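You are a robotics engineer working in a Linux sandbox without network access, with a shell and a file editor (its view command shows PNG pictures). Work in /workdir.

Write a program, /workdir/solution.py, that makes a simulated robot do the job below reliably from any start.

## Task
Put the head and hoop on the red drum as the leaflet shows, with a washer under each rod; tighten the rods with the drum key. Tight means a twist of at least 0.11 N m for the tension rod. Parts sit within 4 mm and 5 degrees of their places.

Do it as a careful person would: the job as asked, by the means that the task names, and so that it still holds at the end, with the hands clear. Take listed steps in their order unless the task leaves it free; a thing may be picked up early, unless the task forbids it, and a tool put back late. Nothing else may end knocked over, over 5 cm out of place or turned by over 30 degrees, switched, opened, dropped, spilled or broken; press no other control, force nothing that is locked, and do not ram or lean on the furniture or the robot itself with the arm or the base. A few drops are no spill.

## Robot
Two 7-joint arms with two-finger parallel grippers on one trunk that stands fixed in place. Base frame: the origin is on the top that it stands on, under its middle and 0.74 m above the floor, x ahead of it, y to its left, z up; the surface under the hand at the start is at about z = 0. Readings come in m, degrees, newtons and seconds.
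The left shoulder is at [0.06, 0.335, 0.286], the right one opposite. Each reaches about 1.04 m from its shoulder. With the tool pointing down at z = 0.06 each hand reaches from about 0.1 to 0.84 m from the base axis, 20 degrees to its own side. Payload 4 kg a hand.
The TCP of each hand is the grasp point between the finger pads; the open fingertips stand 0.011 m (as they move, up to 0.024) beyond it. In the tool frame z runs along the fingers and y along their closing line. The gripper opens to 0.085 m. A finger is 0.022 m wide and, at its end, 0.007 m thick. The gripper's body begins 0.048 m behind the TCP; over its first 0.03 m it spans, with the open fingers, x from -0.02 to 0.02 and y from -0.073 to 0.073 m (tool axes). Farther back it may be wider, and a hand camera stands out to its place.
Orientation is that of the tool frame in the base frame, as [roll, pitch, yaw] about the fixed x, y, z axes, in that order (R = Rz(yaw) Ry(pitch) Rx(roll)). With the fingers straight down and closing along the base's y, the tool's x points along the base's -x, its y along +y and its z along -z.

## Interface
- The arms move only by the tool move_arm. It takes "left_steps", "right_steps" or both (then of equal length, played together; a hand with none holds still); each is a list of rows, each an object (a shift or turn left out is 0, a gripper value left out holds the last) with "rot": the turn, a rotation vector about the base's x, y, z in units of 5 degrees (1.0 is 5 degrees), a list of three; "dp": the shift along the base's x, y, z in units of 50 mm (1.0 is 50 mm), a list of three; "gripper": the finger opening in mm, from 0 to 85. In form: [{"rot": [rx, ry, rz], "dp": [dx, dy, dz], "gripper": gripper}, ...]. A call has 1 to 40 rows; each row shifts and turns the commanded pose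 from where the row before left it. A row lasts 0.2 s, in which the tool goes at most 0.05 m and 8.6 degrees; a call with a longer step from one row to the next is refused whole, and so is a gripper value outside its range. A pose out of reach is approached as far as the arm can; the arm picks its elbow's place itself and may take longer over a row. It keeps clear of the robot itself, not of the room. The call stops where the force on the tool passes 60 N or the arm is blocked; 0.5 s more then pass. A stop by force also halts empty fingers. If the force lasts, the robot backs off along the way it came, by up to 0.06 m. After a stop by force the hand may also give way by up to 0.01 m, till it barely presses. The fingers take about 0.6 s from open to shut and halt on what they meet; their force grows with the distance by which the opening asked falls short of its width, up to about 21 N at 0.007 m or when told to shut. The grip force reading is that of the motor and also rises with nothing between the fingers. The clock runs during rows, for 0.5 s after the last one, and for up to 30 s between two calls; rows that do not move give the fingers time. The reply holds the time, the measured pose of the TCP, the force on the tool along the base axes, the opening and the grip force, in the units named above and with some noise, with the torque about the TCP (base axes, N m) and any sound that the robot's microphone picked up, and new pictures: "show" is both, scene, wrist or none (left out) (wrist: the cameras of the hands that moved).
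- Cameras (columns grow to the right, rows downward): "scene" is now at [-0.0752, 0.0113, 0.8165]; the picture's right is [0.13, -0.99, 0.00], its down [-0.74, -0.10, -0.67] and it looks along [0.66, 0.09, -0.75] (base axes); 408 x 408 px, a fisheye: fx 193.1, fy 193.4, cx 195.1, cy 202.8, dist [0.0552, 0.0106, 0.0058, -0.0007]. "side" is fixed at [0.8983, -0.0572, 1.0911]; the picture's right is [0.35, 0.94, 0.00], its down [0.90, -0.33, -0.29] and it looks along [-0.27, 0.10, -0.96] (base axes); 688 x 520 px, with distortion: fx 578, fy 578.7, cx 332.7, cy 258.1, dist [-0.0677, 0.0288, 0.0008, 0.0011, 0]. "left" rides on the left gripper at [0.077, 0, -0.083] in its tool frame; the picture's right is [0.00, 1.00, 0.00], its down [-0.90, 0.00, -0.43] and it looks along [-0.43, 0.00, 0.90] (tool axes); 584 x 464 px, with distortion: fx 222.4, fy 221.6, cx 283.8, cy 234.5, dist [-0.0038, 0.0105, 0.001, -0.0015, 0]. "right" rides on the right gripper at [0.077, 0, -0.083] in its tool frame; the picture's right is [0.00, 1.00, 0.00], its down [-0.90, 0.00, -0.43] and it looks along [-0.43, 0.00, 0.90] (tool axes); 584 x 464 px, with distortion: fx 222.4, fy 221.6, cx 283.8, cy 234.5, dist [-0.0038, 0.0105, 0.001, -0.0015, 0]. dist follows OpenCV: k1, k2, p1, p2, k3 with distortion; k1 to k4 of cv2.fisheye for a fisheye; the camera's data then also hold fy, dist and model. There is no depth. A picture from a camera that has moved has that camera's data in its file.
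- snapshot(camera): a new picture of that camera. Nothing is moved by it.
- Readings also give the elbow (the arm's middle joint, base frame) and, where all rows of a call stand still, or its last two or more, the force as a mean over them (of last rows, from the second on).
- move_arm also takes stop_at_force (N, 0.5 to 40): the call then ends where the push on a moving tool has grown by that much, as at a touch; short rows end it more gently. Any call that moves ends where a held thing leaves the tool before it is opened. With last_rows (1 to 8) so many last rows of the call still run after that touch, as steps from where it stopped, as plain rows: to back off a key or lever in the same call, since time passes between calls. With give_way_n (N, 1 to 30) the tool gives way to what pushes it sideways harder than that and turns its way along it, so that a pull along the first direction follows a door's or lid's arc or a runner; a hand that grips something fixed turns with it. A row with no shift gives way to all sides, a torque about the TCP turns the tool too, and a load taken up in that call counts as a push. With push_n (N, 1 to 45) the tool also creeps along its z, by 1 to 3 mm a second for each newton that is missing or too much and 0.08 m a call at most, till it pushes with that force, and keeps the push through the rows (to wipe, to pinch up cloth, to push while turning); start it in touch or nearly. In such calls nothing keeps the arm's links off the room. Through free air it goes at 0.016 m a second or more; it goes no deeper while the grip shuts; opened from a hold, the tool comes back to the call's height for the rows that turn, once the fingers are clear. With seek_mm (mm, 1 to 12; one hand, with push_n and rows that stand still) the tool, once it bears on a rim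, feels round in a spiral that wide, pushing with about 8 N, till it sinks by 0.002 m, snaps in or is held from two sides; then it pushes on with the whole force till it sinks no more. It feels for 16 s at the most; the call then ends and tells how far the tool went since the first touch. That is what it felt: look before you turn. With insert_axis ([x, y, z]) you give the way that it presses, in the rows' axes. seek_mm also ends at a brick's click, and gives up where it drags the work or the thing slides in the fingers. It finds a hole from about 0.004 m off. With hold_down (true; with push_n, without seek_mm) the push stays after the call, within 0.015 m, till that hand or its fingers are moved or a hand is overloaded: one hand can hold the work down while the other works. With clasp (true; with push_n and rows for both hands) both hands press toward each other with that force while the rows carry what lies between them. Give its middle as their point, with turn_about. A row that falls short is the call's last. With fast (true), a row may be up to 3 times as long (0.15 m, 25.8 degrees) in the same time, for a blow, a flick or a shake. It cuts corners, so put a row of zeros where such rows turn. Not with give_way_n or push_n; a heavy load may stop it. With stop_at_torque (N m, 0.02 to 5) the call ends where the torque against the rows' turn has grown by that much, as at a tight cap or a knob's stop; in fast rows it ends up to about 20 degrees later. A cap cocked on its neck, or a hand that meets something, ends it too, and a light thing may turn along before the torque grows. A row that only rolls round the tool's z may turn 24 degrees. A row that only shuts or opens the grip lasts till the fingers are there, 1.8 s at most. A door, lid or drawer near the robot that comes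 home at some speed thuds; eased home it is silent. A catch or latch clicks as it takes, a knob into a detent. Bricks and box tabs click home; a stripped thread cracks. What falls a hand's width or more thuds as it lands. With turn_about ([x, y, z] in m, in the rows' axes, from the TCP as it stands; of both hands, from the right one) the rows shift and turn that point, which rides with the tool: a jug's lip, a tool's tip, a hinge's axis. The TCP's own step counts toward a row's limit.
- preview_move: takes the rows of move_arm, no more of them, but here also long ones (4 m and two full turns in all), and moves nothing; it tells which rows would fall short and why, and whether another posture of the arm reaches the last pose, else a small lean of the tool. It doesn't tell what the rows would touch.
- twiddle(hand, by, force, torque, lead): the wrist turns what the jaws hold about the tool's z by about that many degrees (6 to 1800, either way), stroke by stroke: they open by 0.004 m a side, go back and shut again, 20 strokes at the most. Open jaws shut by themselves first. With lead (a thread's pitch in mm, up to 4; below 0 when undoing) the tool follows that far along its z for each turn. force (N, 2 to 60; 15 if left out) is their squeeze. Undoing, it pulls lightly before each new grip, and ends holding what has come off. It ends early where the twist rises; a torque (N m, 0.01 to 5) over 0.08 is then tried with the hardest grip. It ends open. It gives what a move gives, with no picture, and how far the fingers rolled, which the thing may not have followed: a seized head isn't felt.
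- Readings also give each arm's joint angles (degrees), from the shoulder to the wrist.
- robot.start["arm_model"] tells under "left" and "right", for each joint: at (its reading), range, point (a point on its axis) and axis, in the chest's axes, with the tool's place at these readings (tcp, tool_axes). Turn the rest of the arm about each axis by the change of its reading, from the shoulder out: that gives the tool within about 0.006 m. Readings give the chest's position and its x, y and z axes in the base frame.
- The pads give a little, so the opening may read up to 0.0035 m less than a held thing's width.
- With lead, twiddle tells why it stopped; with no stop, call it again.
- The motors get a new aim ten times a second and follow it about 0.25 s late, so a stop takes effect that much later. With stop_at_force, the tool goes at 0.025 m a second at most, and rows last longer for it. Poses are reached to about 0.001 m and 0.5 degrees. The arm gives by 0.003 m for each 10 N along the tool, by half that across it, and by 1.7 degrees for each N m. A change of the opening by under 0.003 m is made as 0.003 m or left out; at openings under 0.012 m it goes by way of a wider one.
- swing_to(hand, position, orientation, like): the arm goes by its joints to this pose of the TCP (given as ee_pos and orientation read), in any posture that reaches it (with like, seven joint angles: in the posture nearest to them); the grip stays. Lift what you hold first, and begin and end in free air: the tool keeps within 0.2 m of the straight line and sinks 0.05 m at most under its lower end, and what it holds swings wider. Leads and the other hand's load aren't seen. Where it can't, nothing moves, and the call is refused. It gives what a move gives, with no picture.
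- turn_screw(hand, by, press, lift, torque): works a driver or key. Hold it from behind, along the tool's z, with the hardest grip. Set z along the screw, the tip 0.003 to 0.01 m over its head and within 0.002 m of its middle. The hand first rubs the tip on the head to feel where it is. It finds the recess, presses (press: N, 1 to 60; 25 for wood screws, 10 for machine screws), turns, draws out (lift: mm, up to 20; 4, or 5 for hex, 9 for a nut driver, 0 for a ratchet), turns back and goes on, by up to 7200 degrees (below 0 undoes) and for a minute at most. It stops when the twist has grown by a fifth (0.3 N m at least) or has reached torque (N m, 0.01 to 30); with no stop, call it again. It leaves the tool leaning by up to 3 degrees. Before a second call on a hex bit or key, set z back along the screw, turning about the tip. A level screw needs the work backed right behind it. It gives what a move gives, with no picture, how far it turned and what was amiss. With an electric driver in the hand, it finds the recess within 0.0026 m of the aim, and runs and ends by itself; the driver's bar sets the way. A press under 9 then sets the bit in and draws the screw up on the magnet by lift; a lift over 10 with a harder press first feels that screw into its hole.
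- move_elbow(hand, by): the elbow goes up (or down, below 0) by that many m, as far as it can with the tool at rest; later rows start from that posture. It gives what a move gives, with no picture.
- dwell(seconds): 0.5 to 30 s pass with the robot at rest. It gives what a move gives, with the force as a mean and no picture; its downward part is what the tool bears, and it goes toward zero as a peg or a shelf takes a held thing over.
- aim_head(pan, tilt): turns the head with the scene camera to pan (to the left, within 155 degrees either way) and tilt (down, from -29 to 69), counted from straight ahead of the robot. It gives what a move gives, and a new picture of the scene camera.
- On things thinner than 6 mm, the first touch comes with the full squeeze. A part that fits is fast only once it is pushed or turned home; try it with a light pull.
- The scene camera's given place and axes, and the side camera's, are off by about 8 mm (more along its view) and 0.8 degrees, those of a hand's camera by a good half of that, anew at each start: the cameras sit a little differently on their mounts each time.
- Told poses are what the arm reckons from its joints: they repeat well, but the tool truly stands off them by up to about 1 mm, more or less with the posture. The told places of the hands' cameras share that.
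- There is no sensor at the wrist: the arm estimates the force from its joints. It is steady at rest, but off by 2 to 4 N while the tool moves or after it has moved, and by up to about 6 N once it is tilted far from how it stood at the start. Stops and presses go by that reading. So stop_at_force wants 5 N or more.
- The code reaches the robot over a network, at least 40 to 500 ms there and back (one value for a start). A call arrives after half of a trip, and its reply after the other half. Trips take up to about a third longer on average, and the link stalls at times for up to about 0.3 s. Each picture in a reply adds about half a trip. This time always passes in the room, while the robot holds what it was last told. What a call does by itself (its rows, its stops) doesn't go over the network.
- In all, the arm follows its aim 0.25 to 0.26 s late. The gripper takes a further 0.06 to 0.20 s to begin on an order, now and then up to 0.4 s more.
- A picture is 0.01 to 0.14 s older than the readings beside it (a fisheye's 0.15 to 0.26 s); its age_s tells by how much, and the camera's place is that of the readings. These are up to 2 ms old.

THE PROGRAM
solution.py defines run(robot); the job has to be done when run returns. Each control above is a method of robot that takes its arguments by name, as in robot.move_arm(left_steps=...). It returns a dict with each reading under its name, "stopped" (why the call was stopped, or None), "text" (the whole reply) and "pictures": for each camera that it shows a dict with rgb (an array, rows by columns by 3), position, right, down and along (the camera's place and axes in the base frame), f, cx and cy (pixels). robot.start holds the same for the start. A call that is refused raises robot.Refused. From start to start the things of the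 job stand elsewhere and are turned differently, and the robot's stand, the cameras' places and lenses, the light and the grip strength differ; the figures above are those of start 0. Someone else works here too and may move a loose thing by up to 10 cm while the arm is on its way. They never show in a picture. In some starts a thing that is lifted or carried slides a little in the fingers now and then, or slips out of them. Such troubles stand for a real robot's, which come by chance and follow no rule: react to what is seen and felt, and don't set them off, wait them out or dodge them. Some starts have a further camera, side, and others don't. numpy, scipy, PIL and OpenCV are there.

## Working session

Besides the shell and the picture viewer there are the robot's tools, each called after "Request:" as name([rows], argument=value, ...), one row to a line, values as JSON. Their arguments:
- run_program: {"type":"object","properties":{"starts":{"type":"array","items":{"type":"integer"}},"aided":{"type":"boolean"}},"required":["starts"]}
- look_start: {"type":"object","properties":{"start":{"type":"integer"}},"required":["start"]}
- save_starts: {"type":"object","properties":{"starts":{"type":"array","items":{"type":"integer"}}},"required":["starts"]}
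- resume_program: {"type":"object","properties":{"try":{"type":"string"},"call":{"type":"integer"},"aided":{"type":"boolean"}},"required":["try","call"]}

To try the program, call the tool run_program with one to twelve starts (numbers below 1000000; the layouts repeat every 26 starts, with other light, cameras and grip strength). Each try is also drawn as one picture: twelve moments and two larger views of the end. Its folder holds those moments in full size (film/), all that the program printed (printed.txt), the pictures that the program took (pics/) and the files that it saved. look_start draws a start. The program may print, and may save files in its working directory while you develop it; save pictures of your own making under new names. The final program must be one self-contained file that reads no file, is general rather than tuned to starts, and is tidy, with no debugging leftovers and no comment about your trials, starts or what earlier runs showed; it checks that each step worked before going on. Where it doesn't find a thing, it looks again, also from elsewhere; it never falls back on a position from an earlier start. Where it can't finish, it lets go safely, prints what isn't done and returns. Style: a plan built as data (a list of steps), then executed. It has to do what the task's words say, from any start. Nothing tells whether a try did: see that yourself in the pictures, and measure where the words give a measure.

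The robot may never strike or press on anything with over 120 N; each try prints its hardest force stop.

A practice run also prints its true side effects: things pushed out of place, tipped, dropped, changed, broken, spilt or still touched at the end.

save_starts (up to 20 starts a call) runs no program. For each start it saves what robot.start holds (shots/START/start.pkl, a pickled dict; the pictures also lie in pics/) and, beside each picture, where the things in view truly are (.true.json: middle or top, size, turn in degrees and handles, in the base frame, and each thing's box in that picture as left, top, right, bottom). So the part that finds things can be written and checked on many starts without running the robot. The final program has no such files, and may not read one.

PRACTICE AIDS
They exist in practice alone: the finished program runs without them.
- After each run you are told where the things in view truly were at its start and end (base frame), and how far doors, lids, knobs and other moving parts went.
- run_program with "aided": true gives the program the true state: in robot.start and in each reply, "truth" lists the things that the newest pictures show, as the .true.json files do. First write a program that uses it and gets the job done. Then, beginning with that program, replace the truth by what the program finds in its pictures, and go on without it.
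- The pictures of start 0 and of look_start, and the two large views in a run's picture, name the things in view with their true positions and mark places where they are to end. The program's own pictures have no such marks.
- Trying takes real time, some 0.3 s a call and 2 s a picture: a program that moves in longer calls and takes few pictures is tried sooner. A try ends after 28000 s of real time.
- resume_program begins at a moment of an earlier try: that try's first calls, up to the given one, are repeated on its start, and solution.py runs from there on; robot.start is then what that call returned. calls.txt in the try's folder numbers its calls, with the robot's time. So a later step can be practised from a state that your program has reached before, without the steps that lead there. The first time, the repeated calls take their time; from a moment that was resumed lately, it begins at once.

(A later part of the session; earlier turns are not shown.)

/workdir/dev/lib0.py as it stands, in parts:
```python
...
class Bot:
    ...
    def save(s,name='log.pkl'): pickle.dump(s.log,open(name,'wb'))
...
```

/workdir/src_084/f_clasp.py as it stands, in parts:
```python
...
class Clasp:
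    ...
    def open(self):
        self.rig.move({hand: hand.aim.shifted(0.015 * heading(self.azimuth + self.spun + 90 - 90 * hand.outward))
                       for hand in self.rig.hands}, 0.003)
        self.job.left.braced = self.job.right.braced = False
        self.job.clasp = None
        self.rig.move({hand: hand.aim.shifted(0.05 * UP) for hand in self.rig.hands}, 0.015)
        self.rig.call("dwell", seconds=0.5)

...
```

View /workdir/runs/084_start121/film.png

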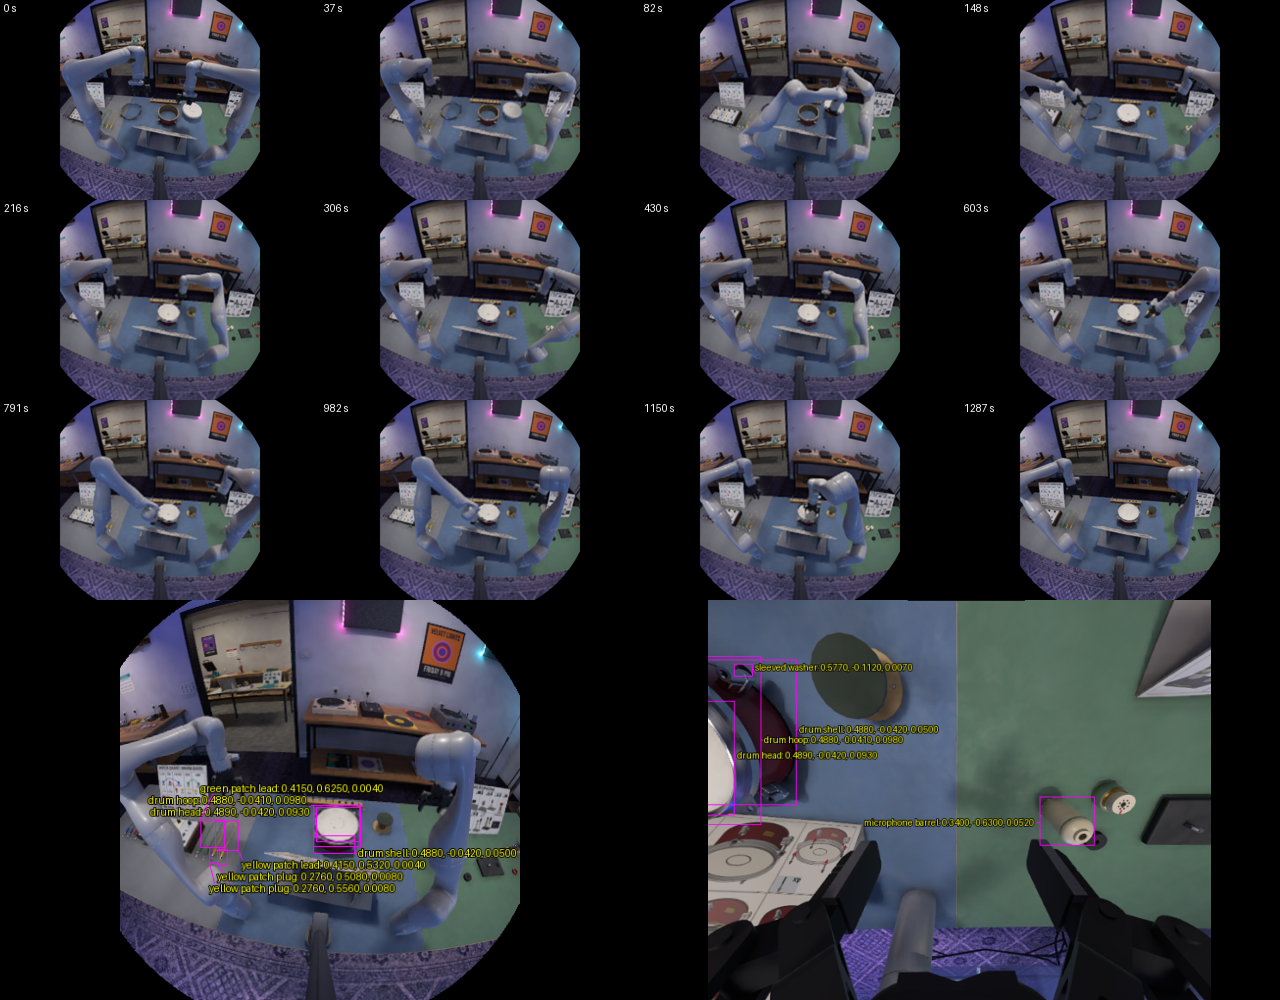

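```bash
cd /workdir; grep -n "TWIST *[,=]\|, TWIST" src/h_key.py | head -3; python3 - <<'E'
from PIL import Image, ImageDraw
import glob
S=[117,118,119,120,122,123,124,125,126]
out=Image.new('RGB',(3*640,3*320))
for k,s in enumerate(S):
    p=sorted(glob.glob(f'runs/084_start{s}/pics/*.png'),key=lambda f:int(f.split('/')[-1].split('_')[0]))[-1]
    a=Image.open(p).convert('RGB').crop((164,110,404,350)).resize((320,320),Image.BICUBIC)
    b=Image.open(sorted(glob.glob(f'runs/084_start{s}/film/*.png'))[-1]).convert('RGB'); w,h=b.size
    b=b.crop((int(w*.3),int(h*.36),int(w*.7),int(h*.76))).resize((320,320),Image.BICUBIC)
    x,y=640*(k%3),320*(k//3); out.paste(a,(x,y)); out.paste(b,(x+320,y)); ImageDraw.Draw(out).text((x+4,y+4),str(s),fill=(255,255,0))
out.save('/tmp/ends084.png')
E
```

```text
13:TWIST = 0.22  # N m, twice what counts as tight
```

View /tmp/ends084.png

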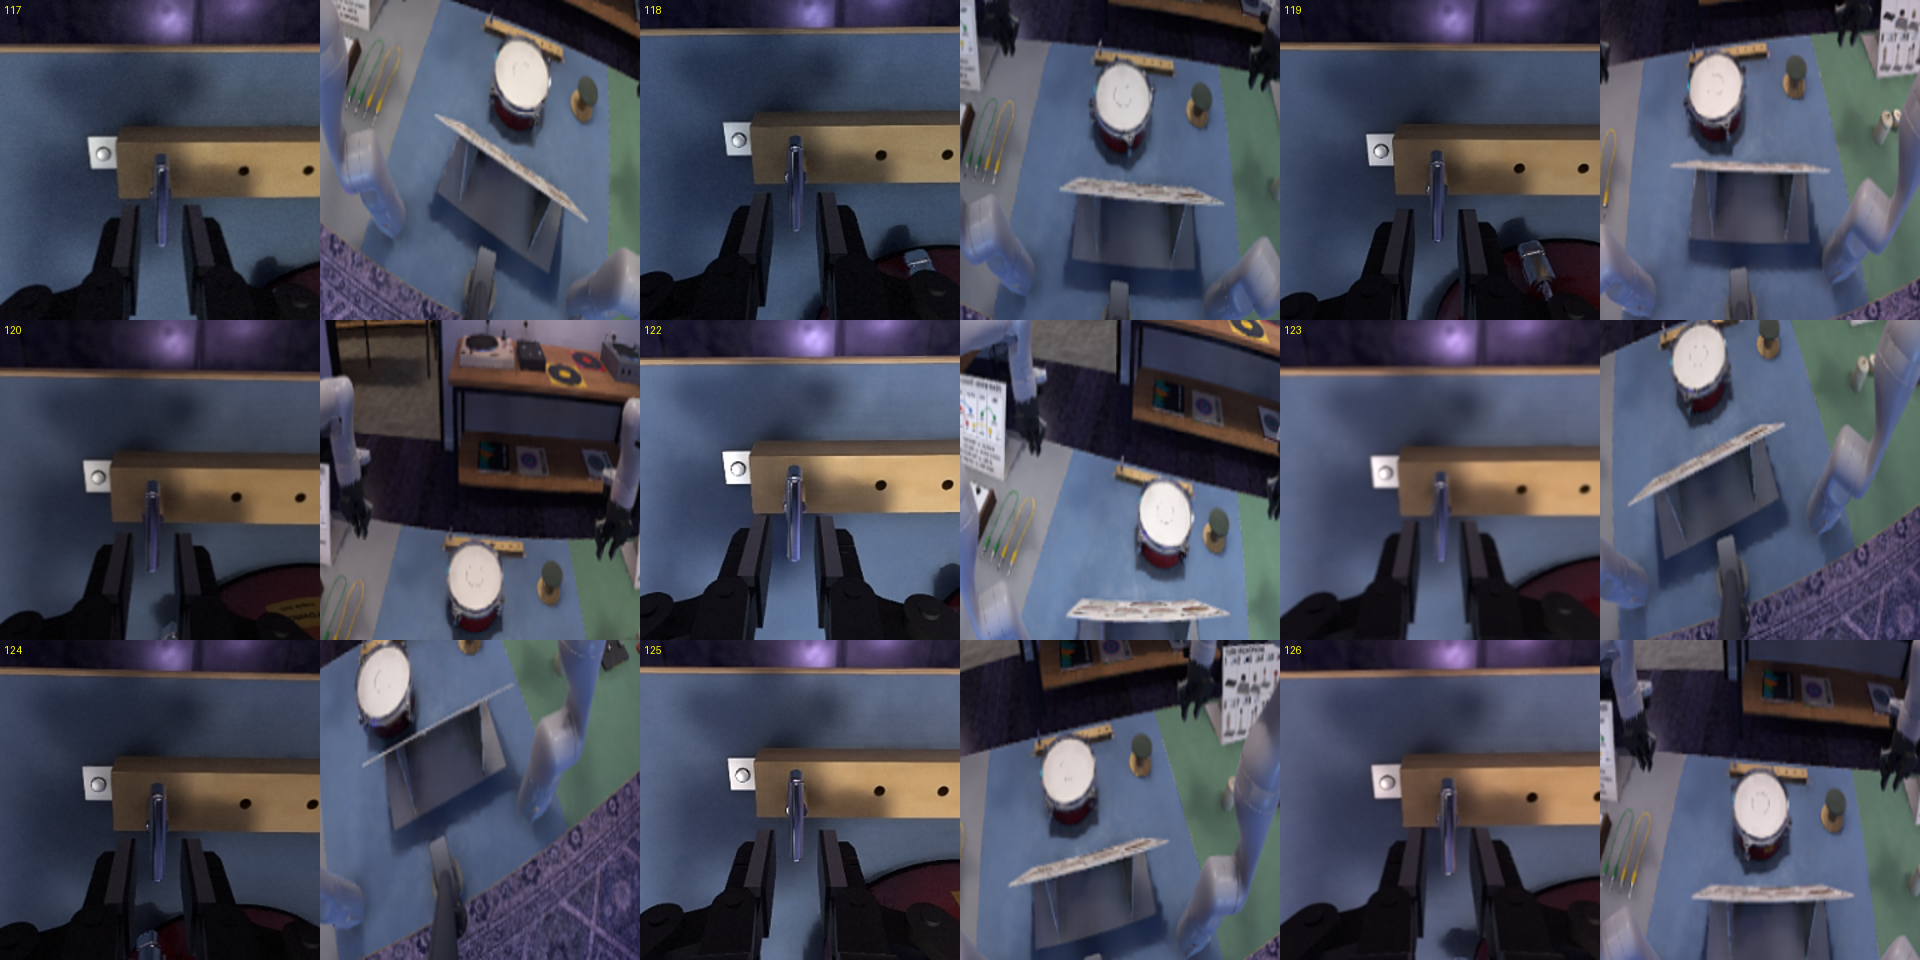

